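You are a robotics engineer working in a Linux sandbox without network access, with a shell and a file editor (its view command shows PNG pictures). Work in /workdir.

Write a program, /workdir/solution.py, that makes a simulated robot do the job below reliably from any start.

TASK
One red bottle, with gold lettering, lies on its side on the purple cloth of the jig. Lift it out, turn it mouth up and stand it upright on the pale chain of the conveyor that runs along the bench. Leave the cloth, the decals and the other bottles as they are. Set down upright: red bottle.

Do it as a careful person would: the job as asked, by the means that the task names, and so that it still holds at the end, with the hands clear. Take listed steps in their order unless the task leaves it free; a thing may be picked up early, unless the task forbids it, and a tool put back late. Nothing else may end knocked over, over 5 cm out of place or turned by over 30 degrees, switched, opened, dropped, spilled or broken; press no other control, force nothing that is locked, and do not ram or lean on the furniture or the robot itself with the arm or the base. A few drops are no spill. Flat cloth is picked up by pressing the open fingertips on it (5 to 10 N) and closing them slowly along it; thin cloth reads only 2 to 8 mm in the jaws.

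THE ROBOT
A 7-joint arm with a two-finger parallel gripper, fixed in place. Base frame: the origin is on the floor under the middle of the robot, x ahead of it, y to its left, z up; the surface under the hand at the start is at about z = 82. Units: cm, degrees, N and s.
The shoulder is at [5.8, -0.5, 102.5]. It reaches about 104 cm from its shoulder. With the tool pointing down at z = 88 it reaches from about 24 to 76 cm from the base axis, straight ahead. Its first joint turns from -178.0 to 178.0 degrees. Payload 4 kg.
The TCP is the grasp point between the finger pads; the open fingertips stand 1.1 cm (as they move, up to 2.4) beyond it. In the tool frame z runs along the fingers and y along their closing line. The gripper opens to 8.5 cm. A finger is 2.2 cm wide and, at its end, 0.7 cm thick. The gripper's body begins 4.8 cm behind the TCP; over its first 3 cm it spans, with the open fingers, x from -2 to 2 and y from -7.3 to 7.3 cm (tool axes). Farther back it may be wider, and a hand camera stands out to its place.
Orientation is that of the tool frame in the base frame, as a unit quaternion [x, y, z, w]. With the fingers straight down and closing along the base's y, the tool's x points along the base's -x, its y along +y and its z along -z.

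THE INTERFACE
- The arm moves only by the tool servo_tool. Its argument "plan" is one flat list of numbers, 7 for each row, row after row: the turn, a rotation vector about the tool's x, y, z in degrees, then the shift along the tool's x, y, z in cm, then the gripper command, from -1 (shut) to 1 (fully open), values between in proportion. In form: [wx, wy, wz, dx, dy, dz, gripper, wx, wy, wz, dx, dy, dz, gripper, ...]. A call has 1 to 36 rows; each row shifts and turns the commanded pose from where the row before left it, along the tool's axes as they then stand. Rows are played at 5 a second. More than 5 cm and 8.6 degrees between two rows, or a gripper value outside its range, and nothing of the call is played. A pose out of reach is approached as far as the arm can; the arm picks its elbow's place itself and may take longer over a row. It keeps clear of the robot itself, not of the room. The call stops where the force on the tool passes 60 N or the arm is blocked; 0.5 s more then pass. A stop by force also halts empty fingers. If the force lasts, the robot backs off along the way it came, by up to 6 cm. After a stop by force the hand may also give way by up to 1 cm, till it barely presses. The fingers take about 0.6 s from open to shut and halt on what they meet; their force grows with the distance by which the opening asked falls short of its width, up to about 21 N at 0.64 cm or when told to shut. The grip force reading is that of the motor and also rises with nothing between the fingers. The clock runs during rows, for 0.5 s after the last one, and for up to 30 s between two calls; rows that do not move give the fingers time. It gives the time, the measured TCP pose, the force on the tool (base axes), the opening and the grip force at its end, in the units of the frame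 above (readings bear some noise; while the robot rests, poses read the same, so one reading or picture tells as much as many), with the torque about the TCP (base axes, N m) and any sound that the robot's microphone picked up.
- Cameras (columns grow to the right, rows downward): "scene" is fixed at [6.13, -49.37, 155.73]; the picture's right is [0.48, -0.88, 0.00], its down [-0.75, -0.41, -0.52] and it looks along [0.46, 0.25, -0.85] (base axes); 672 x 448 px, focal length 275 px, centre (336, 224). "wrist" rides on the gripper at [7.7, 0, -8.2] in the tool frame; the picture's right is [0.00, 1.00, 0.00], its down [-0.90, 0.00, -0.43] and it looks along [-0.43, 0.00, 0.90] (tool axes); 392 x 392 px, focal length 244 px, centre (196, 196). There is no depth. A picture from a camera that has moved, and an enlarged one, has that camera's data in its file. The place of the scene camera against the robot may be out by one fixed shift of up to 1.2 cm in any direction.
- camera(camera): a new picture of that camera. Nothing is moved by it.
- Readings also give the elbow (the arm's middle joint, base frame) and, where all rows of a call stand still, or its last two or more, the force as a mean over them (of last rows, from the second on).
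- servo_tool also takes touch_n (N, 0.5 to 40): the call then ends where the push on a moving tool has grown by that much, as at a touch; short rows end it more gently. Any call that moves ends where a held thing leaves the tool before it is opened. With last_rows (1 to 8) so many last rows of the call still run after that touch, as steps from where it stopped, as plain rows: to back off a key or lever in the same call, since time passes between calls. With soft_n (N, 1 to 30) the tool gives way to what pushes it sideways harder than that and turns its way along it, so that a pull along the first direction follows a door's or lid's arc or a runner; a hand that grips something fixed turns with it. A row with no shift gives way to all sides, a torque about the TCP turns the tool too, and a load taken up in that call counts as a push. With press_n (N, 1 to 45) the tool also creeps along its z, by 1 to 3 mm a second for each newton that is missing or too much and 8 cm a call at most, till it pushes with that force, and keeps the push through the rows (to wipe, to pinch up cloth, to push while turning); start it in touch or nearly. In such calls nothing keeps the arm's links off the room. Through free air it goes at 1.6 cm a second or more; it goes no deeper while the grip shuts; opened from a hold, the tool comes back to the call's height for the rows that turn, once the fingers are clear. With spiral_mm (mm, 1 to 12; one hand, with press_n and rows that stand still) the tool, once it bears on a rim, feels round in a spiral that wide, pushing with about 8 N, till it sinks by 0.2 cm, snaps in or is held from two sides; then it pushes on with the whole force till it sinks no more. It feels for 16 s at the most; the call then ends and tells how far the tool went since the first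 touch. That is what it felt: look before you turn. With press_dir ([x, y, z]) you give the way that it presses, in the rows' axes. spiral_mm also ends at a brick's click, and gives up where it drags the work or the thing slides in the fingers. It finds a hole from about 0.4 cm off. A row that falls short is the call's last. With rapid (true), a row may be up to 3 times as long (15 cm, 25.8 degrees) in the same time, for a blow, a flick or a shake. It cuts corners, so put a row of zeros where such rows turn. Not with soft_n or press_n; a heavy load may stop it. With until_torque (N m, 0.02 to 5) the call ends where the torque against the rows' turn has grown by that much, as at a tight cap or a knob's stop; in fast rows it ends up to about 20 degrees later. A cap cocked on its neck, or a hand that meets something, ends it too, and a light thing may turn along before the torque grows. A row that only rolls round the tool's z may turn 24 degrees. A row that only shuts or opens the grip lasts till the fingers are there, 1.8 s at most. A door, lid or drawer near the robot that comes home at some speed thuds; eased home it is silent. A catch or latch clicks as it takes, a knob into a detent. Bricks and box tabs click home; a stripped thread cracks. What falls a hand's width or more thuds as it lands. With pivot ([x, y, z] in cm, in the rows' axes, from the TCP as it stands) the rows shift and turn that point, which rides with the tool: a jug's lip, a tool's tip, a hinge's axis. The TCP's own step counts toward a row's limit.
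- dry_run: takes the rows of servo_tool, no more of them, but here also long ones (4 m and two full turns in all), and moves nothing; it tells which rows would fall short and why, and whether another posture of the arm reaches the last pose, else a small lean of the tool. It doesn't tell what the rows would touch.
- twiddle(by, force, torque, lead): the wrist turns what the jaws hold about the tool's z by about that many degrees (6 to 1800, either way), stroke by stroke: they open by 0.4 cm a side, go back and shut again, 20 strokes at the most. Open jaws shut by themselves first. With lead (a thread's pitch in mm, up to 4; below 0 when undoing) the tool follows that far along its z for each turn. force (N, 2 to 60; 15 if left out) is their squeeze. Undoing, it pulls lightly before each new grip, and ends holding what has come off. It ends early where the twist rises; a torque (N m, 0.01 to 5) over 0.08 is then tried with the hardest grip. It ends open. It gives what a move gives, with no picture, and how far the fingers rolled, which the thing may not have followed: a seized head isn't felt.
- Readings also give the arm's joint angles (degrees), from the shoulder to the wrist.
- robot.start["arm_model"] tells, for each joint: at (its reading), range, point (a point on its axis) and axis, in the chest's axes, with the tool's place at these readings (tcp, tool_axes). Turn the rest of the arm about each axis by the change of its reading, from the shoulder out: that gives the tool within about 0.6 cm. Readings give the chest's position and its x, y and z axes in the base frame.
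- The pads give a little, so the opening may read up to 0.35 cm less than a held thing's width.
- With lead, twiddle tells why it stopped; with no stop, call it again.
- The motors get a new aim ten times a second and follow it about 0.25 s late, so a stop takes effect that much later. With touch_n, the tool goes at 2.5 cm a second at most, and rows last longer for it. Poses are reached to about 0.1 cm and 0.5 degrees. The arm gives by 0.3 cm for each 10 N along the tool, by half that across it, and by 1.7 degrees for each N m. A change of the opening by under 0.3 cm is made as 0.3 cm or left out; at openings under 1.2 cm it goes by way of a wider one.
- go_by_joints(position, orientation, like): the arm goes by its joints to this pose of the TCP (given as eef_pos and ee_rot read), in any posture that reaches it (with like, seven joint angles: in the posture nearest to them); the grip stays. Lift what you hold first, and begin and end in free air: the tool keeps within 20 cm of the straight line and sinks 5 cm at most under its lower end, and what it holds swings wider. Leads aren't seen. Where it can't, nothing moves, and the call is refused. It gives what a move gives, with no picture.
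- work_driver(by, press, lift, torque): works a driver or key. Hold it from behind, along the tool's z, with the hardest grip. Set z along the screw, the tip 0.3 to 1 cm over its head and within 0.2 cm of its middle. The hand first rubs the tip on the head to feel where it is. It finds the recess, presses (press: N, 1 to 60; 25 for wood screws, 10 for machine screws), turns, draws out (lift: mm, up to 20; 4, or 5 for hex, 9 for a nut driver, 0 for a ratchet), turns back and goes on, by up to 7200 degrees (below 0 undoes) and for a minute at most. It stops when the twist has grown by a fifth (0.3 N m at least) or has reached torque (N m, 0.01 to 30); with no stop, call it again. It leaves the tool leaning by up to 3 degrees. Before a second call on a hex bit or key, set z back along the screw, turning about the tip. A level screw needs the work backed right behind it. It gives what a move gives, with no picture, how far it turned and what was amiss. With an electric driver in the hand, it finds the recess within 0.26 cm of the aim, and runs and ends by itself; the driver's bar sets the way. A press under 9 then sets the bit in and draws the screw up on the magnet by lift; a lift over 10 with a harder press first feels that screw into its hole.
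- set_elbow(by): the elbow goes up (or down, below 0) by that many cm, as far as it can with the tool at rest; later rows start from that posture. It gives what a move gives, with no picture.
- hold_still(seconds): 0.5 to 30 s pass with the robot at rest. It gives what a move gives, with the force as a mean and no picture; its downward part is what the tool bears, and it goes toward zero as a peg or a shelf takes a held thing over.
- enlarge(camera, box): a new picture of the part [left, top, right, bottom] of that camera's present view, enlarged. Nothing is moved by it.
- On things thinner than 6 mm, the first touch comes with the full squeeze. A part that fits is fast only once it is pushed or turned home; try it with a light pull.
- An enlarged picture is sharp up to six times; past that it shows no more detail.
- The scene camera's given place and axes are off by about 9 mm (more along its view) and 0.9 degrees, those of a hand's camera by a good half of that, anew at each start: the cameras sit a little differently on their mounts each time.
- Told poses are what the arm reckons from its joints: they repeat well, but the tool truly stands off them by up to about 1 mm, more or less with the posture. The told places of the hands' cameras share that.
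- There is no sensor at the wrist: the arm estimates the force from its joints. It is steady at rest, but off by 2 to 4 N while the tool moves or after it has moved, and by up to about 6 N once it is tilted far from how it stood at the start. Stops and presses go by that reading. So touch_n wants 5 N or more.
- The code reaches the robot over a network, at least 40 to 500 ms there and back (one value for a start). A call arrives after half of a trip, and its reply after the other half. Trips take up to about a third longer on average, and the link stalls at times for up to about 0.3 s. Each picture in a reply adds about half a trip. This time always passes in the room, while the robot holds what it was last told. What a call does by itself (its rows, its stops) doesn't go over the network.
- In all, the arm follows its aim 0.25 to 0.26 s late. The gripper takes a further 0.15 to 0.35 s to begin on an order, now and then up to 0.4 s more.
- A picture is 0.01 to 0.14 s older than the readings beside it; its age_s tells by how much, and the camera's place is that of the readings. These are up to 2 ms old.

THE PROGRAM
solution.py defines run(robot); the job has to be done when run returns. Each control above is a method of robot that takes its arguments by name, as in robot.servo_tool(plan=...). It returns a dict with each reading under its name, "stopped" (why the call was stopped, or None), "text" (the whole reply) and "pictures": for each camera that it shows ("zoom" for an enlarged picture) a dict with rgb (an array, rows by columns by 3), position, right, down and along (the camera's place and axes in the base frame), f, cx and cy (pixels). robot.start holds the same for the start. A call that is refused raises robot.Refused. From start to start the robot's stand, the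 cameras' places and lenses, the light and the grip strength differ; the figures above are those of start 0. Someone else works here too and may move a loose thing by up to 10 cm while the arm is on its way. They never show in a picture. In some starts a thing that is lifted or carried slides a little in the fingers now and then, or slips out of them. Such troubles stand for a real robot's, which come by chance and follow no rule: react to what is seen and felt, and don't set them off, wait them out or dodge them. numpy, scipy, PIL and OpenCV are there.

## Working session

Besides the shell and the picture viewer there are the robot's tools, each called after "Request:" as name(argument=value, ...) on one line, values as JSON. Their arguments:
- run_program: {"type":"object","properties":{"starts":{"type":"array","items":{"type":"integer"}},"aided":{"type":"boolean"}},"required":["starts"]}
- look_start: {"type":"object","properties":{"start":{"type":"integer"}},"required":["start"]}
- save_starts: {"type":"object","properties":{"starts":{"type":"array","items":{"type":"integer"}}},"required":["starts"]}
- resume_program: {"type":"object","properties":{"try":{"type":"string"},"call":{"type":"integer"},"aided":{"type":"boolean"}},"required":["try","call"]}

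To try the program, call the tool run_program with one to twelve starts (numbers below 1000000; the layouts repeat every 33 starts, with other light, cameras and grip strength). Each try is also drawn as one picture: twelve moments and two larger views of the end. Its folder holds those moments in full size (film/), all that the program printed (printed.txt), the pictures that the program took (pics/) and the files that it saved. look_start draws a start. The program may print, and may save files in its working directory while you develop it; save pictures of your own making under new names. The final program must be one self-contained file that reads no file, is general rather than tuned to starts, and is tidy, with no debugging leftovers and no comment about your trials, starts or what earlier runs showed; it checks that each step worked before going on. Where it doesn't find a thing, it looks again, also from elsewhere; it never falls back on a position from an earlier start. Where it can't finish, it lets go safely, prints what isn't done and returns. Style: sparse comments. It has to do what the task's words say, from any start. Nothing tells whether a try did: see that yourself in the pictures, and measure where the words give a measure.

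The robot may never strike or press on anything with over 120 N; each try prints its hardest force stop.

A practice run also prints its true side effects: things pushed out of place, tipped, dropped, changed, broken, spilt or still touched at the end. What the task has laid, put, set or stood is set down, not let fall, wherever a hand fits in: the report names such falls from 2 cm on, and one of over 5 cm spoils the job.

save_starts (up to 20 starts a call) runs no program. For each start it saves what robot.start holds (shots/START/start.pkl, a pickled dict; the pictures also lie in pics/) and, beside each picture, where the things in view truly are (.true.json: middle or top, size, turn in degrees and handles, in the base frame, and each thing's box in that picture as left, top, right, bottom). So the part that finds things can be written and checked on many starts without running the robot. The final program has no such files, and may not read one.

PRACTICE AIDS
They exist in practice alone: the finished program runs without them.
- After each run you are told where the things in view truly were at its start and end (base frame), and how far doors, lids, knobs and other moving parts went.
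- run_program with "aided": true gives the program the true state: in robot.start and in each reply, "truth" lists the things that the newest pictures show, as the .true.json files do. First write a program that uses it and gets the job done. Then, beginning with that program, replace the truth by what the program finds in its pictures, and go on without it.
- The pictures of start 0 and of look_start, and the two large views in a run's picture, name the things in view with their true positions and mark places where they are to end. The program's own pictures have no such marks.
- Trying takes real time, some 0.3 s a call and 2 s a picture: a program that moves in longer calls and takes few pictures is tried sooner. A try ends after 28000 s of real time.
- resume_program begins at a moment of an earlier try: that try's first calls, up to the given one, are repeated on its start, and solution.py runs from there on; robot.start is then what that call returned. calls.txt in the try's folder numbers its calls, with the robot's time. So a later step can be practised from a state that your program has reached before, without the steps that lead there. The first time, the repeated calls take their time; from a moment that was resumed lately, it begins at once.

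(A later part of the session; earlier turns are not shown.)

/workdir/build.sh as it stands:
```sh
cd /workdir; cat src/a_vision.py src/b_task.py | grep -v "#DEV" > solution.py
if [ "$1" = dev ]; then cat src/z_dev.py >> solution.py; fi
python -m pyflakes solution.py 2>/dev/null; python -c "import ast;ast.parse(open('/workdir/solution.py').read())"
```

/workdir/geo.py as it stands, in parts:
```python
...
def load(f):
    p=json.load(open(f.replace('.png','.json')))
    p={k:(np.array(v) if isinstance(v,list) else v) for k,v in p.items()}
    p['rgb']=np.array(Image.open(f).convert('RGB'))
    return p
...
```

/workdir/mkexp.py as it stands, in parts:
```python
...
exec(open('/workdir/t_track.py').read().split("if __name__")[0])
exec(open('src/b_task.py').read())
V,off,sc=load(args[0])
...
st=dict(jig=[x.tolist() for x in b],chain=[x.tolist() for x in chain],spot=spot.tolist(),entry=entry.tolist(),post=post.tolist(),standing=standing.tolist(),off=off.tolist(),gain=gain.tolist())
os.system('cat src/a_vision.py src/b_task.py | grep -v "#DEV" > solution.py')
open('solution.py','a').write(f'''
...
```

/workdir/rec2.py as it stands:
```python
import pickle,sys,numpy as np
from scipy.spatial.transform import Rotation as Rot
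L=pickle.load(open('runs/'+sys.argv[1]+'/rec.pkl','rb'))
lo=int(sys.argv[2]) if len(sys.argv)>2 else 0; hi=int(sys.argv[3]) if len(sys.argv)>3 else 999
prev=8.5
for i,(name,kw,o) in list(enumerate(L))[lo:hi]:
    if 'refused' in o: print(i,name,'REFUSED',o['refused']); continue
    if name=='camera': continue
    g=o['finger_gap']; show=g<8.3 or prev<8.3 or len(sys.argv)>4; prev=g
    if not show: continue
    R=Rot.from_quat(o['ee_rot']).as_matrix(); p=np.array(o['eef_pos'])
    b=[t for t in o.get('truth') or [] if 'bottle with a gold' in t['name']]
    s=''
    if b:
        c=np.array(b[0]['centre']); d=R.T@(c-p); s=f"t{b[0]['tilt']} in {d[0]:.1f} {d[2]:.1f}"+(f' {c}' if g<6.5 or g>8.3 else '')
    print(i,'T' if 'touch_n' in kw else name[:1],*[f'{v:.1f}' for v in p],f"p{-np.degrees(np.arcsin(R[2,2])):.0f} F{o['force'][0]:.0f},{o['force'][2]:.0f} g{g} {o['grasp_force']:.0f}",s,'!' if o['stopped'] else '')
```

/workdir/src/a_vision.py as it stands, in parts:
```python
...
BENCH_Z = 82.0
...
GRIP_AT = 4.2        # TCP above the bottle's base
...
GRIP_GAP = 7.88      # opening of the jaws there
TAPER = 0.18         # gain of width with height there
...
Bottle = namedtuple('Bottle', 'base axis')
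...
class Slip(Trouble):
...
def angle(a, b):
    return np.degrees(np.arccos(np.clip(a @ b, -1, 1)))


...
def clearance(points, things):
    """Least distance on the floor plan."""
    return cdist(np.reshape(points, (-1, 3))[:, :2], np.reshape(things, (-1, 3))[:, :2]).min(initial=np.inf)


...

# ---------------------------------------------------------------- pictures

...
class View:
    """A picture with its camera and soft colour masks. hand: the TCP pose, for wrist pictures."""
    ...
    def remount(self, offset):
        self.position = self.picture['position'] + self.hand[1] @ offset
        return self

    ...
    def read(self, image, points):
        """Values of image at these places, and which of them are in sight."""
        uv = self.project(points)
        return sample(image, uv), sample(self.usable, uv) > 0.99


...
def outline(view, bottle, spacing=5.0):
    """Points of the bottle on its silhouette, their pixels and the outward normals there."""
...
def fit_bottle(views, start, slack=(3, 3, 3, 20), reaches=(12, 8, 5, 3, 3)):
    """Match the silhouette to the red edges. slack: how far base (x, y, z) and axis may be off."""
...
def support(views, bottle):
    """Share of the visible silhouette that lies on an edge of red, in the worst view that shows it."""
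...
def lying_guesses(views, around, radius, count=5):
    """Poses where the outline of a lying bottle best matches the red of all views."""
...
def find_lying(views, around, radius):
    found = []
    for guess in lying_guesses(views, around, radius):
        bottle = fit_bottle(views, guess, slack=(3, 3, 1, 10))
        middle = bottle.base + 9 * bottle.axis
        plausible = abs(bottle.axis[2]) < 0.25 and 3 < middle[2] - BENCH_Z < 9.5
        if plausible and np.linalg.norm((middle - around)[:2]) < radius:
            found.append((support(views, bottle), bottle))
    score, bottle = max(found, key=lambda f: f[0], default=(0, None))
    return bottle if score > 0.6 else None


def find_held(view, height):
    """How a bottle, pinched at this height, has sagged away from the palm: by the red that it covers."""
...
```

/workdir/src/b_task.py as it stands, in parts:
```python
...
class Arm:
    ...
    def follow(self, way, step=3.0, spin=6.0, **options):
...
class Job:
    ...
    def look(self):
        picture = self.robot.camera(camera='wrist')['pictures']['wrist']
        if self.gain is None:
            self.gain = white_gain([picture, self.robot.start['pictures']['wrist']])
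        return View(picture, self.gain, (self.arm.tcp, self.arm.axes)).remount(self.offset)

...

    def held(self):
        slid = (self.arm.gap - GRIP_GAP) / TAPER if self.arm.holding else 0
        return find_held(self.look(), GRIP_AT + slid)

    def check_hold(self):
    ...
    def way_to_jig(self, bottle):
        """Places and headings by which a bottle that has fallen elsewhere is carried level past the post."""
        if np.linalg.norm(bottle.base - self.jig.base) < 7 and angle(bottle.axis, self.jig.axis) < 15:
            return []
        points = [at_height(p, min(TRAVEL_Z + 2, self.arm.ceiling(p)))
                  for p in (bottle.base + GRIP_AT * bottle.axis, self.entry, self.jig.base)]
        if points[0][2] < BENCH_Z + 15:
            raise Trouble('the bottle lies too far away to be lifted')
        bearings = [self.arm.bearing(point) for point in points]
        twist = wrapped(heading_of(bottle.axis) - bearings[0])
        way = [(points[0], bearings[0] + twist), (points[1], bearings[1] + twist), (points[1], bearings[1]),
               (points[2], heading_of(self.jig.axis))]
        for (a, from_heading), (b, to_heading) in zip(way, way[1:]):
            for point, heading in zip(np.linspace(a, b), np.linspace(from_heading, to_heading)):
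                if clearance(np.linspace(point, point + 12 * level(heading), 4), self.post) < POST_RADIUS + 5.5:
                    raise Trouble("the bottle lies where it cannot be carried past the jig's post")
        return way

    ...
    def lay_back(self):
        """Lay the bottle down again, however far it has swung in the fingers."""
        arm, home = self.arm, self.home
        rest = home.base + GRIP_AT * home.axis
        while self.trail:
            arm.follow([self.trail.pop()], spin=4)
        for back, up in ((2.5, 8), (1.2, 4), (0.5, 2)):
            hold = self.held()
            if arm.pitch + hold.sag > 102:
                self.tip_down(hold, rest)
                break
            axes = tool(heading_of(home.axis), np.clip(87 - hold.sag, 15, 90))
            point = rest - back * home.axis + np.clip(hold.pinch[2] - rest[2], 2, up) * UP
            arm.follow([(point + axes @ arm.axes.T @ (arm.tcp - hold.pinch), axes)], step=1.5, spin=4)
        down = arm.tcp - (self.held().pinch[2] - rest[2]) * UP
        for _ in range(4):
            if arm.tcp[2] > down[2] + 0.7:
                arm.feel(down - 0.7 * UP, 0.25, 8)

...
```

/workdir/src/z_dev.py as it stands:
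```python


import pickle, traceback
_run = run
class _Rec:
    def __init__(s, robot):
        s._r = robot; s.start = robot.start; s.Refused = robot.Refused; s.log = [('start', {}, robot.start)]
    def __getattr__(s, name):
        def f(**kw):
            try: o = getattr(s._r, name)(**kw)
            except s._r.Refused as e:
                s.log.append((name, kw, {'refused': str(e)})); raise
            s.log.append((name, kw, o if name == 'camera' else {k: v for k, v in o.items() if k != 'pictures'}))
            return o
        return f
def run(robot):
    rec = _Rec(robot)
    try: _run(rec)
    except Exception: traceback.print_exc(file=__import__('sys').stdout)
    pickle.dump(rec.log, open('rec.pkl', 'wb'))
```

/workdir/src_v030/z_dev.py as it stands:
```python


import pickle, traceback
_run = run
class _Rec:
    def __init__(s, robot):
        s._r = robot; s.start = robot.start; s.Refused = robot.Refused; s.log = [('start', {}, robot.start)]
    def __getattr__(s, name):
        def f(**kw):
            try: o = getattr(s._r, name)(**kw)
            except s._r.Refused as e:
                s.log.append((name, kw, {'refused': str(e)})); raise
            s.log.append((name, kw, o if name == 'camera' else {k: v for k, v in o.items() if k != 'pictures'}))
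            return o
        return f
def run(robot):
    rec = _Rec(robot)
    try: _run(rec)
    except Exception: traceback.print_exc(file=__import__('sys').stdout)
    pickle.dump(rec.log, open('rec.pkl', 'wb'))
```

View /workdir/runs/032_start105/film.png

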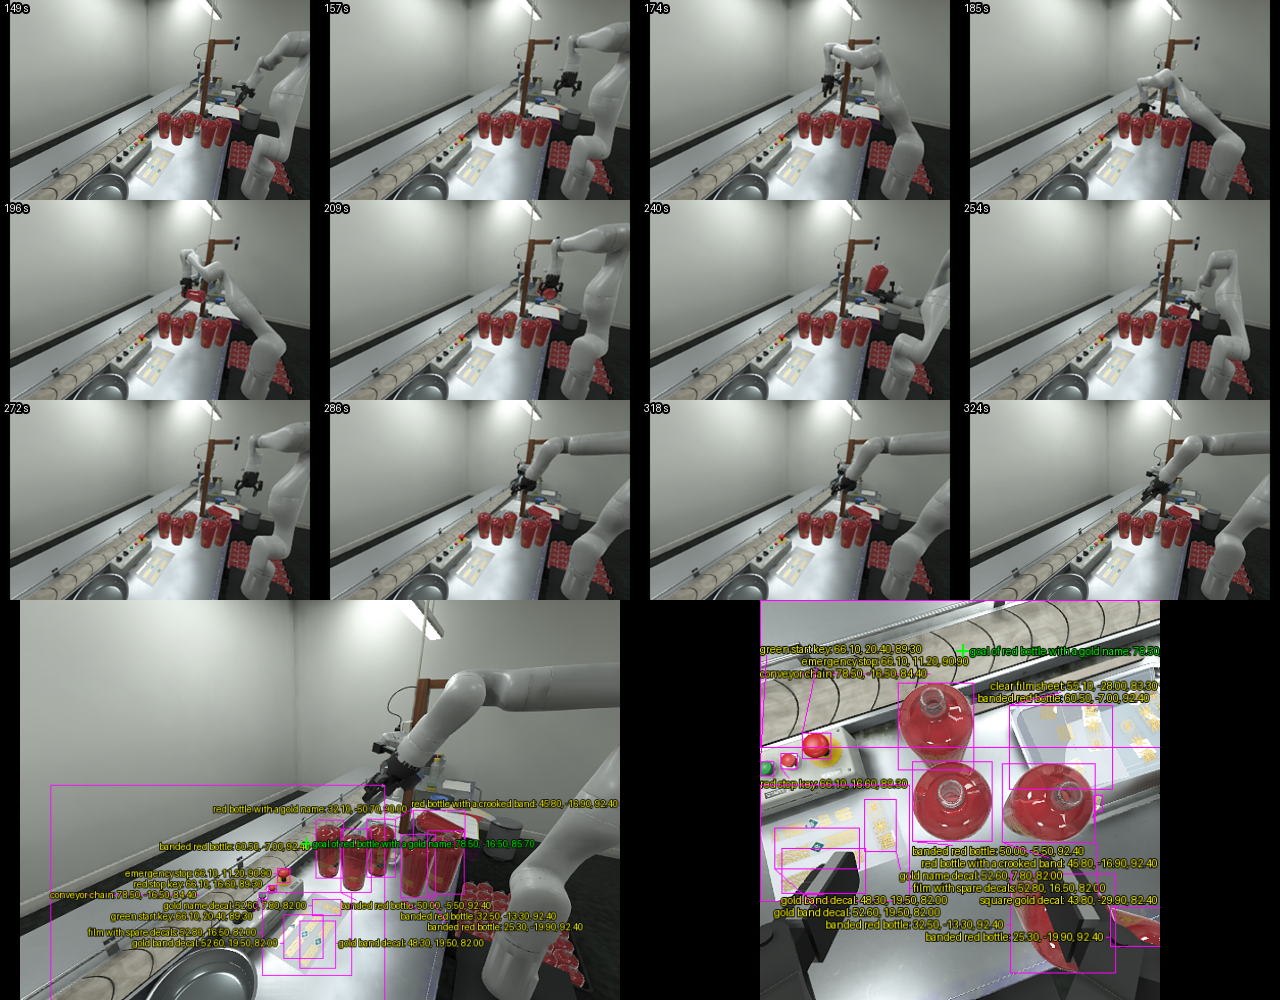

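```bash
cd /workdir && cat > t_tilt.py <<'EOF'
import pickle,sys,numpy as np,cv2
exec(open('src/a_vision.py').read())
L=pickle.load(open('runs/032_start105/rec.pkl','rb'))
src=open('runs/032_start105/solution.py').read()
ST=eval([l for l in src.splitlines() if l.startswith('ST=')][0][3:])
tiles=[]
for i,(n,kw,o) in enumerate(L):
    if n!='camera':
        if 'eef_pos' in o: hand=(np.array(o['eef_pos']),Rotation.from_quat(o['ee_rot']).as_matrix())
        continue
    if i<60: continue
    v=View(o['pictures']['wrist'],np.array(ST['gain']),hand).remount(np.array(ST['off']))
    ax=np.array([np.cos(np.radians(12)),0,np.sin(np.radians(12))])
    true=Bottle(np.array([32.1,-50.7,90.])-10.4*ax,ax)
    print(i,hand[0].round(1),'true support %.2f'%support([v],true),len(outline(v,true)[0]))
    for g in lying_guesses([v],true.base+9*ax,16):
        b=fit_bottle([v],g,slack=(3,3,1,10))
        if np.linalg.norm(b.base+9*b.axis-true.base-9*ax)<8: print('    ',g.base.round(1),g.axis.round(2),'->',b.base.round(1),b.axis.round(2),'%.2f'%support([v],b))
    b=find_lying([v],true.base+9*ax,16); print('   found',b and (b.base.round(1),b.axis.round(2)))
    im=o['pictures']['wrist']['rgb'].copy()
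    for p in outline(v,true)[1]: cv2.circle(im,tuple(int(x) for x in p),1,(0,255,0),-1)
    cv2.putText(im,str(i),(5,20),0,0.7,(255,255,0),2); tiles.append(im)
tiles=tiles[:8]+[tiles[0]*0]*(8-len(tiles[:8]))
cv2.imwrite('tmp/tilt.png',cv2.resize(np.vstack([np.hstack(tiles[:4]),np.hstack(tiles[4:])]),None,fx=.75,fy=.75,interpolation=cv2.INTER_AREA)[...,::-1])
EOF
python t_tilt.py
```

```text
62 [ 42.2 -11.5 116.3] true support 0.00 5
   found None
65 [ 32.6 -27.3 116.2] true support 0.95 64
     [ 21.6 -50.1  88. ] [ 0.98 -0.17  0.  ] -> [ 21.9 -50.9  87.2] [0.96 0.03 0.28] 0.95
     [ 39.3 -53.3  88. ] [-0.98  0.17 -0.  ] -> [ 37.  -47.1  98.2] [-0.77 -0.15 -0.62] 0.70
   found None
68 [ 35.4 -24.2 116.3] true support 1.00 65
     [ 21.6 -50.9  88. ] [ 0.98 -0.17  0.  ] -> [ 21.9 -51.   87.1] [0.97 0.02 0.26] 0.94
     [ 39.3 -54.   88. ] [-0.98  0.17 -0.  ] -> [ 38.  -48.5  95.9] [-0.85 -0.07 -0.52] 0.63
   found None
71 [ 41.2 -14.4 116.3] true support 0.00 19
     [ 41. -51.  88.] [-1.  0.  0.] -> [ 38.2 -51.3  88.4] [-0.92 -0.27 -0.29] 0.00
     [ 23. -51.  88.] [ 1. -0. -0.] -> [ 22.  -50.2  88.2] [ 0.98 -0.2  -0.01] 0.85
     [ 33.4 -46.2  88. ] [ 0.34 -0.94 -0.  ] -> [ 31.3 -40.   87.9] [ 0.28 -0.96 -0.04] 0.29
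   found (array([ 22. , -50.2,  88.2]), array([ 0.98, -0.2 , -0.01]))
75 [ 24.2 -42.4 105.3] true support 0.85 103
     [ 23.1 -50.1  88. ] [ 0.98 -0.17  0.  ] -> [ 21.8 -50.5  87.3] [ 0.97 -0.01  0.25] 0.95
     [ 40.8 -53.3  88. ] [-0.98  0.17 -0.  ] -> [ 37.  -49.9  96.2] [-0.8  -0.01 -0.6 ] 0.61
   found None
84 [ 32.9 -27.1 116.2] true support 0.95 64
     [ 21.6 -50.1  88. ] [ 0.98 -0.17  0.  ] -> [ 21.9 -50.9  87.1] [0.96 0.03 0.28] 0.95
     [ 39.3 -53.3  88. ] [-0.98  0.17 -0.  ] -> [ 37.3 -47.8  97.3] [-0.8  -0.12 -0.59] 0.67
   found None
87 [ 32.6 -27.3 116.3] true support 0.95 64
     [ 21.6 -50.1  88. ] [ 0.98 -0.17  0.  ] -> [ 21.9 -50.8  87.1] [0.95 0.04 0.3 ] 0.95
     [ 39.3 -53.3  88. ] [-0.98  0.17 -0.  ] -> [ 38.7 -54.2  89. ] [-0.92  0.39  0.05] 0.59
   found None
90 [ 35.4 -24.1 116.3] true support 1.00 65
     [ 21.6 -50.9  88. ] [ 0.98 -0.17  0.  ] -> [ 21.8 -51.   87.1] [0.97 0.02 0.26] 0.94
     [ 39.3 -54.   88. ] [-0.98  0.17 -0.  ] -> [ 38.1 -48.7  95.7] [-0.86 -0.07 -0.51] 0.65
   found None
93 [ 41.1 -14.4 116.3] true support 0.00 18
   found None
96 [ 43.   -7.7 116.3] true support 0.00 0
   found None
99 [ 43.6  -3.6 116.3] true support 0.00 0
   found None
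```

View /workdir/tmp/tilt.png

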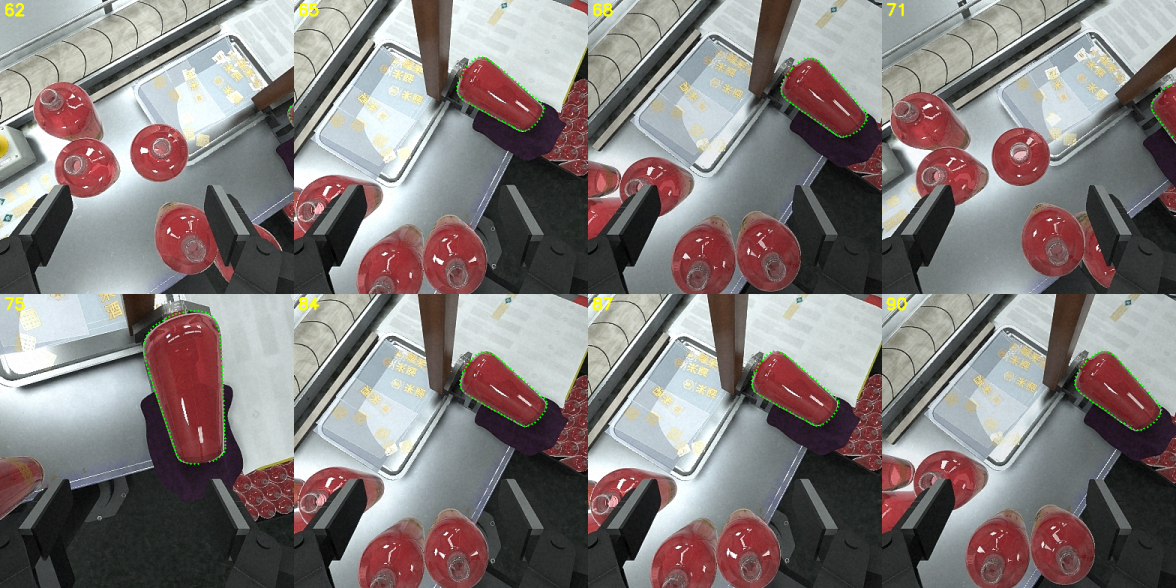

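```bash
cd /workdir && python - <<'EOF'
a=open('src/a_vision.py').read(); b=open('src/b_task.py').read()
def rep(s,x,y):
    assert s.count(x)==1,x
    return s.replace(x,y)
a=rep(a,"plausible = abs(bottle.axis[2]) < 0.25 and 3 < middle[2] - BENCH_Z < 9.5","plausible = -0.25 < bottle.axis[2] < 0.42 and 3 < middle[2] - BENCH_Z < 10")
b=rep(b,"""    def held(self):
        slid = (self.arm.gap - GRIP_GAP) / TAPER if self.arm.holding else 0
        return find_held(self.look(), GRIP_AT + slid)
""","""    def grip_height(self):
        \"\"\"Where the fingers are on the bottle, by its width between them.\"\"\"
        return GRIP_AT + ((self.arm.gap - GRIP_GAP) / TAPER if self.arm.holding else 0)

    def held(self):
        return find_held(self.look(), self.grip_height())
""")
b=rep(b,"""        rest = home.base + GRIP_AT * home.axis
        while self.trail:
            arm.follow([self.trail.pop()], spin=4)
""","""        while self.trail:
            arm.follow([self.trail.pop()], spin=4)
        rest = home.base + min(self.grip_height(), GRIP_AT) * home.axis
""")
b=rep(b,"""        if np.linalg.norm(bottle.base - self.jig.base) < 7 and angle(bottle.axis, self.jig.axis) < 15:
""","""        if clearance(bottle.base, self.jig.base) < 7 and angle(bottle.axis, self.jig.axis) < 25:
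""")
open('src/a_vision.py','w').write(a); open('src/b_task.py','w').write(b)
EOF
python t_tilt.py | grep -E "found|true"; head -3 runs/032_start105/calls.txt; sed -n 116,134p runs/032_start105/calls.txt; python mkexp.py 025_start105 'job.let_go(); job.do()'
```

```text
62 [ 42.2 -11.5 116.3] true support 0.00 5
   found None
65 [ 32.6 -27.3 116.2] true support 0.95 64
   found (array([ 21.9, -50.9,  87.2]), array([0.96, 0.03, 0.28]))
68 [ 35.4 -24.2 116.3] true support 1.00 65
   found (array([ 21.9, -51. ,  87.1]), array([0.97, 0.02, 0.26]))
71 [ 41.2 -14.4 116.3] true support 0.00 19
   found (array([ 22. , -50.2,  88.2]), array([ 0.98, -0.2 , -0.01]))
75 [ 24.2 -42.4 105.3] true support 0.85 103
   found (array([ 21.8, -50.5,  87.3]), array([ 0.97, -0.01,  0.25]))
84 [ 32.9 -27.1 116.2] true support 0.95 64
   found (array([ 21.9, -50.9,  87.1]), array([0.96, 0.03, 0.28]))
87 [ 32.6 -27.3 116.3] true support 0.95 64
   found (array([ 21.9, -50.8,  87.1]), array([0.95, 0.04, 0.3 ]))
90 [ 35.4 -24.1 116.3] true support 1.00 65
   found (array([ 21.8, -51. ,  87.1]), array([0.97, 0.02, 0.26]))
93 [ 41.1 -14.4 116.3] true support 0.00 18
   found None
96 [ 43.   -7.7 116.3] true support 0.00 0
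   found None
99 [ 43.6  -3.6 116.3] true support 0.00 0
   found None
1 2.0 s servo_tool
2 9.8 s go_by_joints
3 10.6 s servo_tool
116 234.3 s servo_tool
117 234.5 s camera
118 240.0 s servo_tool
119 242.8 s servo_tool
120 243.0 s camera
121 249.4 s servo_tool
122 249.6 s camera
123 251.6 s servo_tool
124 251.7 s camera
125 254.4 s servo_tool
126 254.6 s camera
127 258.1 s servo_tool
128 260.1 s servo_tool
129 262.6 s servo_tool
130 264.3 s servo_tool
131 266.7 s servo_tool
132 271.7 s go_by_joints
133 272.6 s servo_tool
134 275.7 s go_by_joints
```

Request:
resume_program(try="032_start105", call=119, aided=true)

```text
start 105: the program ran to its end; ended at 228 s after 1 calls; force stops 3, the hardest at 83 N; side effects: purple cloth was pushed out of place; work bottle was dropped, not set down; pressed on laser with the arm or base; picture: runs/033_start105/film.png
truly, at the start (base frame, cm): red bottle with a gold name middle [30.7, -50.7, 88.5], turned -91.0 degrees; conveyor chain middle [78.5, -16.5, 84.4], turned -90.0 degrees; red bottle with a crooked band middle [45.8, -16.9, 92.4], turned -150.0 degrees; square gold decal middle [43.5, -29.3, 82.7], its own corners [[42.7, -27.2, 82.9], [41.4, -30.1, 82.6], [44.4, -31.4, 82.5], [45.7, -28.5, 82.8]], 100% lying open; square gold decal middle [44.1, -27.4, 82.9], its own corners [[43.1, -25.4, 83.3], [42.1, -28.4, 82.7], [45.2, -29.3, 82.6], [46.1, -26.3, 83.1]], 100% lying open; square gold decal middle [47.3, -29.0, 82.7], its own corners [[45.6, -27.5, 82.9], [45.8, -30.7, 82.6], [49.0, -30.5, 82.6], [48.8, -27.3, 82.9]], 100% lying open; clear film sheet middle [51.4, -27.7, 83.0], its own corners [[42.2, -21.0, 84.2], [42.2, -34.7, 82.5], [60.0, -33.6, 82.5], [61.2, -21.4, 84.1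]], 100% lying open; clear film sheet middle [52.2, -30.8, 82.8], its own corners [[43.6, -24.0, 83.6], [42.1, -38.3, 82.5], [61.2, -37.8, 82.5], [61.8, -23.3, 83.7]], 100% lying open; gold name decal middle [53.4, -35.9, 82.5], its own corners [[57.8, -38.6, 82.5], [58.5, -35.1, 82.5], [48.9, -33.1, 82.5], [48.2, -36.6, 82.5]], 100% lying open; steel decal tray middle [52.6, -37.9, 82.9], turned -90.0 degrees; gold name decal middle [48.0, -42.9, 82.5], its own corners [[42.9, -41.8, 82.4], [43.4, -45.3, 82.5], [53.1, -44.0, 82.5], [52.6, -40.4, 82.5]], 100% lying open; square gold decal middle [54.0, -29.8, 82.6], its own corners [[52.8, -27.9, 82.8], [52.1, -31.0, 82.6], [55.2, -31.7, 82.5], [55.9, -28.6, 82.7]], 100% lying open; tray liner middle [51.9, -40.6, 82.4], its own corners [[43.0, -31.0, 82.4], [43.0, -49.6, 82.4], [60.5, -50.6, 82.4], [60.9, -31.0, 82.4]], 100% lying open; tray liner middle [51.9, -40.8, 82.4], its own corners [[42.0, -31.0, 82.4], [42.0, -50.0, 82.4], [61.5, -51.0, 82.4], [61.9, -31.0, 82.4]], 100% lying open; tray liner middle [52.5, -40.4, 82.5], its own corners [[43.9, -31.0, 82.5], [43.8, -49.2, 82.5], [61.0, -50.3, 82.4], [61.4, -31.1, 82.4]], 100% lying open; banded red bottle middle [25.3, -19.9, 92.4], turned 88.0 degrees
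truly, at the end (base frame, cm): red bottle with a gold name middle [49.9, -34.3, 86.8], turned -93.0 degrees; conveyor chain middle [78.5, -16.5, 84.4], turned -90.0 degrees; purple cloth middle [33.2, -50.8, 84.5], its own corners [[29.0, -41.2, 82.2], [24.7, -57.4, 83.8], [31.8, -57.3, 82.5], [36.6, -44.8, 82.7]], 59% lying open; gold name decal middle [46.1, -50.9, 82.5], its own corners [[41.5, -48.4, 82.4], [41.0, -51.9, 82.8], [50.6, -53.3, 82.6], [51.2, -49.8, 82.4]], 100% lying open; laser plug middle [50.6, -47.1, 128.5], turned 90.0 degrees; gold name decal middle [52.3, -50.7, 82.6], its own corners [[57.2, -52.6, 82.6], [57.2, -49.0, 82.7], [47.4, -48.9, 82.5], [47.4, -52.5, 82.8]], 100% lying open; gold name decal middle [55.3, -50.7, 82.6], its own corners [[50.1, -50.7, 82.5], [51.5, -53.9, 83.1], [60.5, -50.7, 83.0], [59.3, -47.3, 82.8]], 100% lying open; gold name decal middle [56.1, -46.9, 82.6], its own corners [[50.9, -46.5, 82.5], [51.9, -49.9, 82.4], [61.3, -47.2, 83.1], [60.3, -43.8, 82.8]], 100% lying open; steel decal tray middle [52.7, -37.9, 82.9], turned -90.0 degrees; tray liner middle [54.4, -40.2, 82.6], its own corners [[45.4, -29.7, 82.4], [44.0, -48.7, 82.4], [63.3, -51.1, 83.4], [64.6, -31.2, 84.4]], 100% lying open; tray liner middle [54.6, -40.0, 82.6], its own corners [[46.5, -29.8, 82.4], [45.1, -48.4, 82.4], [62.4, -50.6, 83.3], [63.9, -31.1, 83.9]], 100% lying open; tray liner middle [55.5, -39.9, 82.7], its own corners [[47.4, -30.0, 82.5], [46.3, -48.2, 82.5], [63.3, -50.2, 83.6], [64.5, -31.1, 84.3]], 100% lying open; yellow backing board middle [25.5, -71.6, 82.3], turned -90.0 degrees; spare release sheet middle [41.7, -72.8, 82.2], its own corners [[15.2, -60.5, 82.4], [19.0, -88.7, 82.3], [66.9, -90.9, 82.0], [68.9, -53.6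, 82.0]], 100% lying open; used release sheet middle [41.5, -73.4, 82.2], its own corners [[14.3, -59.1, 82.4], [19.6, -89.9, 82.3], [66.9, -92.1, 82.0], [69.0, -54.9, 82.0]], 100% lying open; banded red bottle middle [25.3, -19.9, 92.4], turned 88.0 degrees
truly, parts that move: emergency stop slides from 0 (shut) to 9 (open) mm: 0 at the start, 0 to 0 on the way, 0 at the end
Traceback (most recent call last):
  File "solution.py", line 880, in run
    try: _run(rec)
         ~~~~^^^^^
  File "solution.py", line 862, in run
    job.let_go(); job.do()
    ~~~~~~~~~~^^
  File "solution.py", line 813, in let_go
    self.lay_back()
    ~~~~~~~~~~~~~^^
  File "solution.py", line 796, in lay_back
    hold = self.held()
  File "solution.py", line 648, in held
    return find_held(self.look(), self.grip_height())
  File "solution.py", line 319, in find_held
    return max(holds, key=covered)
  File "solution.py", line 311, in covered
    return (cv2.fillConvexPoly(np.zeros_like(worth), hull, 1) * worth).sum()
            ~~~~~~~~~~~~~~~~~~^^^^^^^^^^^^^^^^^^^^^^^^^^^^^^^
cv2.error: OpenCV(4.12.0) /io/opencv/modules/imgproc/src/drawing.cpp:2404: error: (-215:Assertion failed) points.checkVector(2, CV_32S) >= 0 in function 'fillConvexPoly'
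```

```bash
cd /workdir; python rec2.py 033_start105 0 5 all | cut -c1-150; wc -l runs/033_start105/calls.txt; diff <(cut -d' ' -f1,2,4 runs/033_start105/calls.txt) <(cut -d' ' -f1,2,4 runs/032_start105/calls.txt | head -120) | head -20
```

```text
0 s 35.4 -49.8 106.9 p83 F1,1 g0.0 36 t85 in 8.9 21.2 [ 49.9 -34.3  86.8] !
120 runs/033_start105/calls.txt
99,120c99,120
< 99 192.1 servo_tool
< 100 192.3 camera
< 101 194.0 servo_tool
< 102 194.1 camera
< 103 198.3 servo_tool
< 104 198.5 camera
< 105 206.8 servo_tool
< 106 207.9 servo_tool
< 107 208.1 camera
< 108 212.3 servo_tool
< 109 212.5 camera
< 110 216.1 servo_tool
< 111 216.3 camera
< 112 218.4 servo_tool
< 113 218.5 camera
< 114 220.5 servo_tool
< 115 220.7 camera
< 116 222.5 servo_tool
< 117 222.7 camera
```

View /workdir/runs/033_start105/film.png

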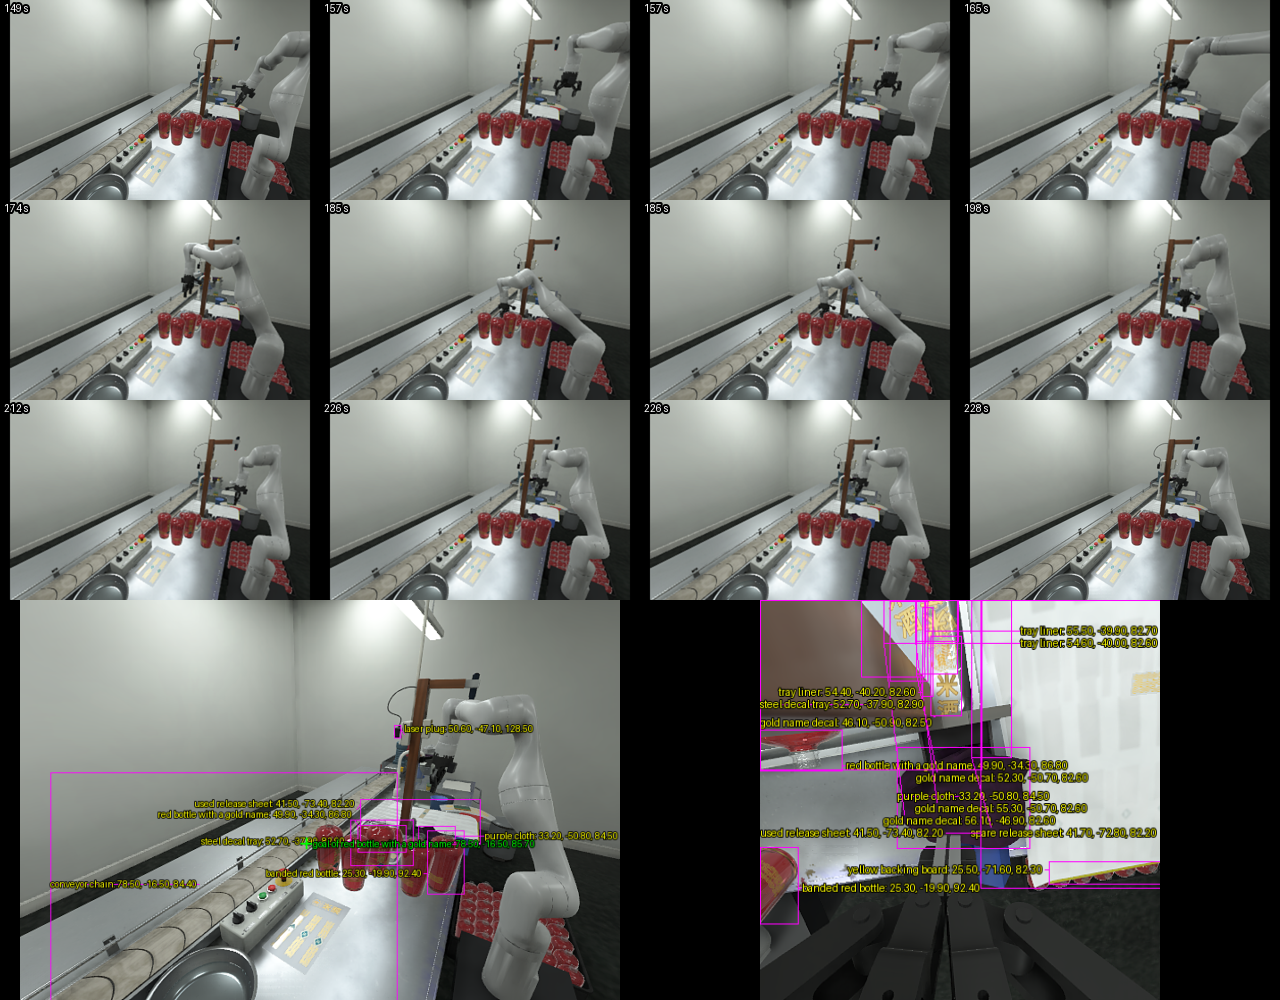

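```bash
cd /workdir && cat src/a_vision.py src/b_task.py > solution.py && cat >> solution.py <<'EOF'

_grasp,_lift,_lay=Job.grasp,Job.lift,Job.lay_back
N=[0]
def grasp(s,b):
    global GRIP_AT,GRIP_GAP
    N[0]+=1
    if N[0]<3: GRIP_AT,GRIP_GAP=2.4,7.5
    try: _grasp(s,b)
    finally: GRIP_AT,GRIP_GAP=4.2,7.88
def lift(s,way):
    if N[0]<3:
        s.check_hold=s.held
        try: _lift(s,way)
        finally: del s.check_hold
        raise Slip('forced')
    _lift(s,way)
def lay(s):
    if N[0]==2: s.home=Bottle(s.home.base+2.6*s.home.axis,s.home.axis)
    _lay(s)
Job.grasp,Job.lift,Job.lay_back=grasp,lift,lay
EOF
cat src/z_dev.py >> solution.py
```

```text
(no output)
```

Request:
run_program(starts=[18], aided=true)

```text
start 18: the program ran to its end; ended at 237 s after 122 calls; force stops 0; side effects: none; picture: runs/034_start18/film.png
truly, at the start (base frame, cm): red bottle with a gold name middle [25.7, -60.7, 88.5], turned -91.0 degrees; conveyor chain middle [73.5, -26.5, 84.4], turned -90.0 degrees; banded red bottle middle [20.3, -29.9, 92.4], turned 88.0 degrees; banded red bottle middle [27.5, -23.3, 92.4], turned 82.0 degrees; red bottle with a crooked band middle [40.8, -26.9, 92.4], turned -150.0 degrees; square gold decal middle [39.1, -37.4, 82.9], its own corners [[38.1, -35.4, 83.3], [37.1, -38.4, 82.7], [40.2, -39.3, 82.6], [41.1, -36.3, 83.1]], 100% lying open; square gold decal middle [38.6, -39.3, 82.7], its own corners [[37.7, -37.2, 82.9], [36.4, -40.1, 82.6], [39.4, -41.4, 82.5], [40.7, -38.5, 82.8]], 100% lying open; banded red bottle middle [45.0, -15.5, 92.4], turned -80.0 degrees; square gold decal middle [42.3, -39.0, 82.7], its own corners [[40.6, -37.5, 82.9], [40.8, -40.7, 82.6], [44.0, -40.5, 82.6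], [43.8, -37.3, 82.9]], 100% lying open; clear film sheet middle [46.4, -37.7, 83.0], its own corners [[37.2, -31.0, 84.2], [37.2, -44.7, 82.5], [55.1, -43.6, 82.5], [56.2, -31.4, 84.1]], 100% lying open; purple cloth middle [19.2, -61.3, 84.3], its own corners [[11.8, -53.6, 81.4], [10.2, -67.9, 82.2], [26.3, -69.9, 82.7], [28.3, -54.2, 83.4]], 85% lying open; clear film sheet middle [47.2, -40.8, 82.8], its own corners [[38.6, -33.9, 83.6], [37.1, -48.2, 82.5], [56.2, -47.8, 82.5], [56.8, -33.3, 83.7]], 100% lying open; square gold decal middle [49.0, -39.8, 82.6], its own corners [[47.8, -37.8, 82.8], [47.1, -40.9, 82.6], [50.2, -41.7, 82.5], [51.0, -38.6, 82.7]], 100% lying open; gold name decal middle [43.0, -52.9, 82.5], its own corners [[37.9, -51.8, 82.4], [38.4, -55.3, 82.5], [48.1, -54.0, 82.5], [47.6, -50.4, 82.5]], 100% lying open; gold name decal middle [48.4, -45.9, 82.5], its own corners [[52.8, -48.6, 82.5], [53.5, -45.1, 82.5], [43.9, -43.1, 82.5], [43.2, -46.6, 82.5]], 100% lying open; steel decal tray middle [47.6, -47.9, 82.9], turned -90.0 degrees
truly, at the end (base frame, cm): red bottle with a gold name middle [74.4, -43.0, 95.8], turned -92.0 degrees; conveyor chain middle [73.5, -26.5, 84.4], turned -90.0 degrees; square gold decal middle [55.1, -37.9, 82.8], its own corners [[53.7, -36.3, 83.1], [53.4, -39.4, 82.6], [56.6, -39.6, 82.6], [56.8, -36.5, 83.0]], 100% lying open; square gold decal middle [49.0, -39.8, 82.6], its own corners [[47.8, -37.8, 82.8], [47.1, -40.9, 82.6], [50.2, -41.7, 82.5], [51.0, -38.6, 82.7]], 100% lying open; gold name decal middle [48.4, -45.9, 82.5], its own corners [[52.8, -48.6, 82.5], [53.5, -45.1, 82.5], [43.9, -43.1, 82.5], [43.2, -46.6, 82.5]], 100% lying open; clear film sheet middle [47.2, -40.8, 82.8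], its own corners [[38.6, -33.9, 83.6], [37.1, -48.2, 82.5], [56.2, -47.8, 82.5], [56.8, -33.3, 83.7]], 100% lying open; steel decal tray middle [47.6, -47.9, 82.9], turned -90.0 degrees; clear film sheet middle [46.4, -37.7, 83.0], its own corners [[37.2, -31.0, 84.2], [37.2, -44.7, 82.5], [55.1, -43.6, 82.5], [56.2, -31.4, 84.1]], 100% lying open; red bottle with a crooked band middle [40.8, -26.9, 92.4], turned -150.0 degrees; tray liner middle [47.5, -50.4, 82.5], its own corners [[38.9, -41.0, 82.5], [38.8, -59.2, 82.5], [56.0, -60.3, 82.4], [56.4, -41.1, 82.4]], 100% lying open; tray liner middle [46.9, -50.6, 82.4], its own corners [[38.1, -41.0, 82.4], [38.1, -59.6, 82.4], [55.5, -60.6, 82.4], [55.9, -41.0, 82.4]], 100% lying open; tray liner middle [46.9, -50.8, 82.4], its own corners [[37.1, -41.0, 82.4], [37.1, -60.0, 82.4], [56.5, -61.0, 82.4], [56.9, -41.0, 82.4]], 100% lying open; gold name decal middle [51.6, -57.1, 82.5], its own corners [[46.4, -56.2, 82.5], [47.1, -59.8, 82.5], [56.7, -58.0, 82.7], [56.1, -54.5, 82.5]], 100% lying open; square gold decal middle [42.3, -39.0, 82.7], its own corners [[40.6, -37.5, 82.9], [40.8, -40.7, 82.6], [44.0, -40.5, 82.6], [43.8, -37.3, 82.9]], 100% lying open; banded red bottle middle [55.5, -17.0, 92.4], turned -110.0 degrees; gold name decal middle [43.0, -52.9, 82.5], its own corners [[37.9, -51.8, 82.4], [38.4, -55.3, 82.5], [48.1, -54.0, 82.5], [47.6, -50.4, 82.5]], 100% lying open
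truly, parts that move: emergency stop slides from 0 (shut) to 9 (open) mm: 0 at the start, 0 to 0 on the way, 0 at the end; red stop key slides from 0 (shut) to 6 (open) mm: -0 at the start, -0 to -0 on the way, -0 at the end
Starting over: forced.
Starting over: forced.
Done: the red bottle stands upright on the chain.
```

```bash
cd /workdir; python rec2.py 034_start18 | cut -c1-120
```

```text
29 s 17.6 -60.7 87.4 p89 F-1,4 g7.57 21 t89 in 8.1 -1.2 
30 s 16.9 -60.6 92.3 p89 F-0,-6 g7.57 21 t98 in 8.1 -0.1 
32 s 17.1 -60.7 96.6 p-12 F1,-9 g7.57 21 t5 in 8.2 0.0 
34 s 16.9 -60.7 109.2 p-12 F2,-9 g7.57 21 t5 in 8.2 0.0 
37 s 15.4 -60.7 95.9 p82 F-1,-4 g7.57 20 t89 in 8.1 -0.1 
39 s 16.7 -60.6 91.7 p82 F-0,-6 g7.57 21 t89 in 8.1 -0.1 
41 s 17.3 -60.6 89.8 p81 F-1,-5 g7.57 21 t89 in 8.1 -0.1 
43 T 17.3 -60.7 87.3 p81 F-0,-2 g7.57 21 t89 in 8.1 -0.1 
44 s 17.3 -60.7 87.3 p81 F1,3 g8.51 0 t89 in 8.1 -0.0 [ 25.3 -60.7  88.5] 
64 s 17.2 -60.7 87.4 p90 F-1,4 g7.57 21 t89 in 8.2 -1.1 
65 s 16.5 -60.8 92.4 p90 F-1,-6 g7.57 21 t98 in 8.1 -0.2 
67 s 17.0 -60.6 96.5 p-12 F0,-7 g7.57 21 t5 in 8.3 -0.1 
69 s 16.9 -60.7 109.2 p-12 F1,-7 g7.57 21 t5 in 8.1 -0.0 
72 s 17.9 -60.7 95.8 p82 F-1,-4 g7.57 21 t89 in 8.2 -0.1 
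74 s 19.2 -60.7 91.7 p82 F-1,-6 g7.57 21 t89 in 8.1 -0.2 
76 s 20.0 -60.8 89.9 p82 F-2,-2 g7.57 21 t87 in 8.2 -0.4 
78 T 19.9 -60.8 87.3 p82 F-1,4 g7.57 21 t77 in 8.1 -1.6 
79 s 19.9 -60.8 87.3 p82 F-2,2 g8.51 0 t77 in 8.1 -1.6 [ 27.7 -60.8  90. ] 
99 s 21.7 -60.7 87.8 p78 F-1,2 g7.88 20 t77 in 6.3 -1.0 
100 s 21.1 -60.8 92.6 p79 F-0,-5 g7.88 21 t86 in 6.3 -0.3 
102 s 17.0 -60.7 96.5 p-12 F3,-8 g7.88 21 t6 in 6.3 -0.2 
104 s 16.9 -60.7 109.3 p-12 F3,-8 g7.88 21 t6 in 6.3 -0.2 
106 s 21.3 -43.3 116.4 p-12 F1,-8 g7.88 21 t5 in 6.3 -0.2 
108 s 73.1 -43.0 116.5 p-12 F3,-8 g7.88 21 t5 in 6.4 -0.2 
110 s 73.2 -43.0 116.5 p-12 F3,-9 g7.88 21 t6 in 6.4 -0.2 
111 s 74.8 -42.9 94.3 p-0 F1,-5 g7.88 21 t6 in 6.4 -0.2 
113 s 74.8 -42.9 92.2 p5 F3,-6 g7.88 21 t11 in 6.4 -0.2 
114 T 74.9 -43.0 89.6 p4 F1,-6 g7.88 21 t1 in 6.4 -1.2 !
116 s 74.9 -43.0 89.7 p4 F1,-6 g7.88 21 t1 in 6.4 -1.2 
118 s 74.8 -43.0 89.7 p4 F2,-0 g8.51 0 t0 in 6.0 -0.9 [ 74.4 -43.   95.8] 
```

```bash
cd /workdir && sh build.sh && awk 'length>120{print FILENAME": "FNR": "length}' solution.py; grep -nE "pickle|open\(|DEV|truth|ATTEMPTS" solution.py; sed -n '/    def do(self)/,$p' solution.py; cp solution.py solution_v035.py; md5sum solution.py
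```

```text
    def do(self):
        bottle, tally = self.survey(), Counter()
        while tally[Slip] < MOST_SLIPS and sum(tally.values()) - tally[Slip] < MOST_FAULTS:
            self.check_room(bottle)
            try:
                bottle = self.locate(bottle)
                way = self.way_to_jig(bottle)
                self.grasp(bottle)
                self.lift(way)
                self.bring()
                self.land()
                self.stand_up()
            except (Trouble, self.robot.Refused) as trouble:
                print(f'Starting over: {trouble}.')
                tally[type(trouble)] += 1
                self.let_go()
                bottle = self.find_again(bottle)
            else:
                return self.release()
        raise Trouble('every attempt to bring it there failed')


def run(robot):
    job = Job(robot)
    try:
        job.do()
        print('Done: the red bottle stands upright on the chain.')
    except (Trouble, robot.Refused) as trouble:
        print(f'Not done: the red bottle is not standing on the chain, because {trouble}.')
        if job.arm.holding:
            with suppress(Trouble, robot.Refused):
                job.let_go()
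f0e831ca85968df7d78c71fd49b5f1ce  solution.py
```

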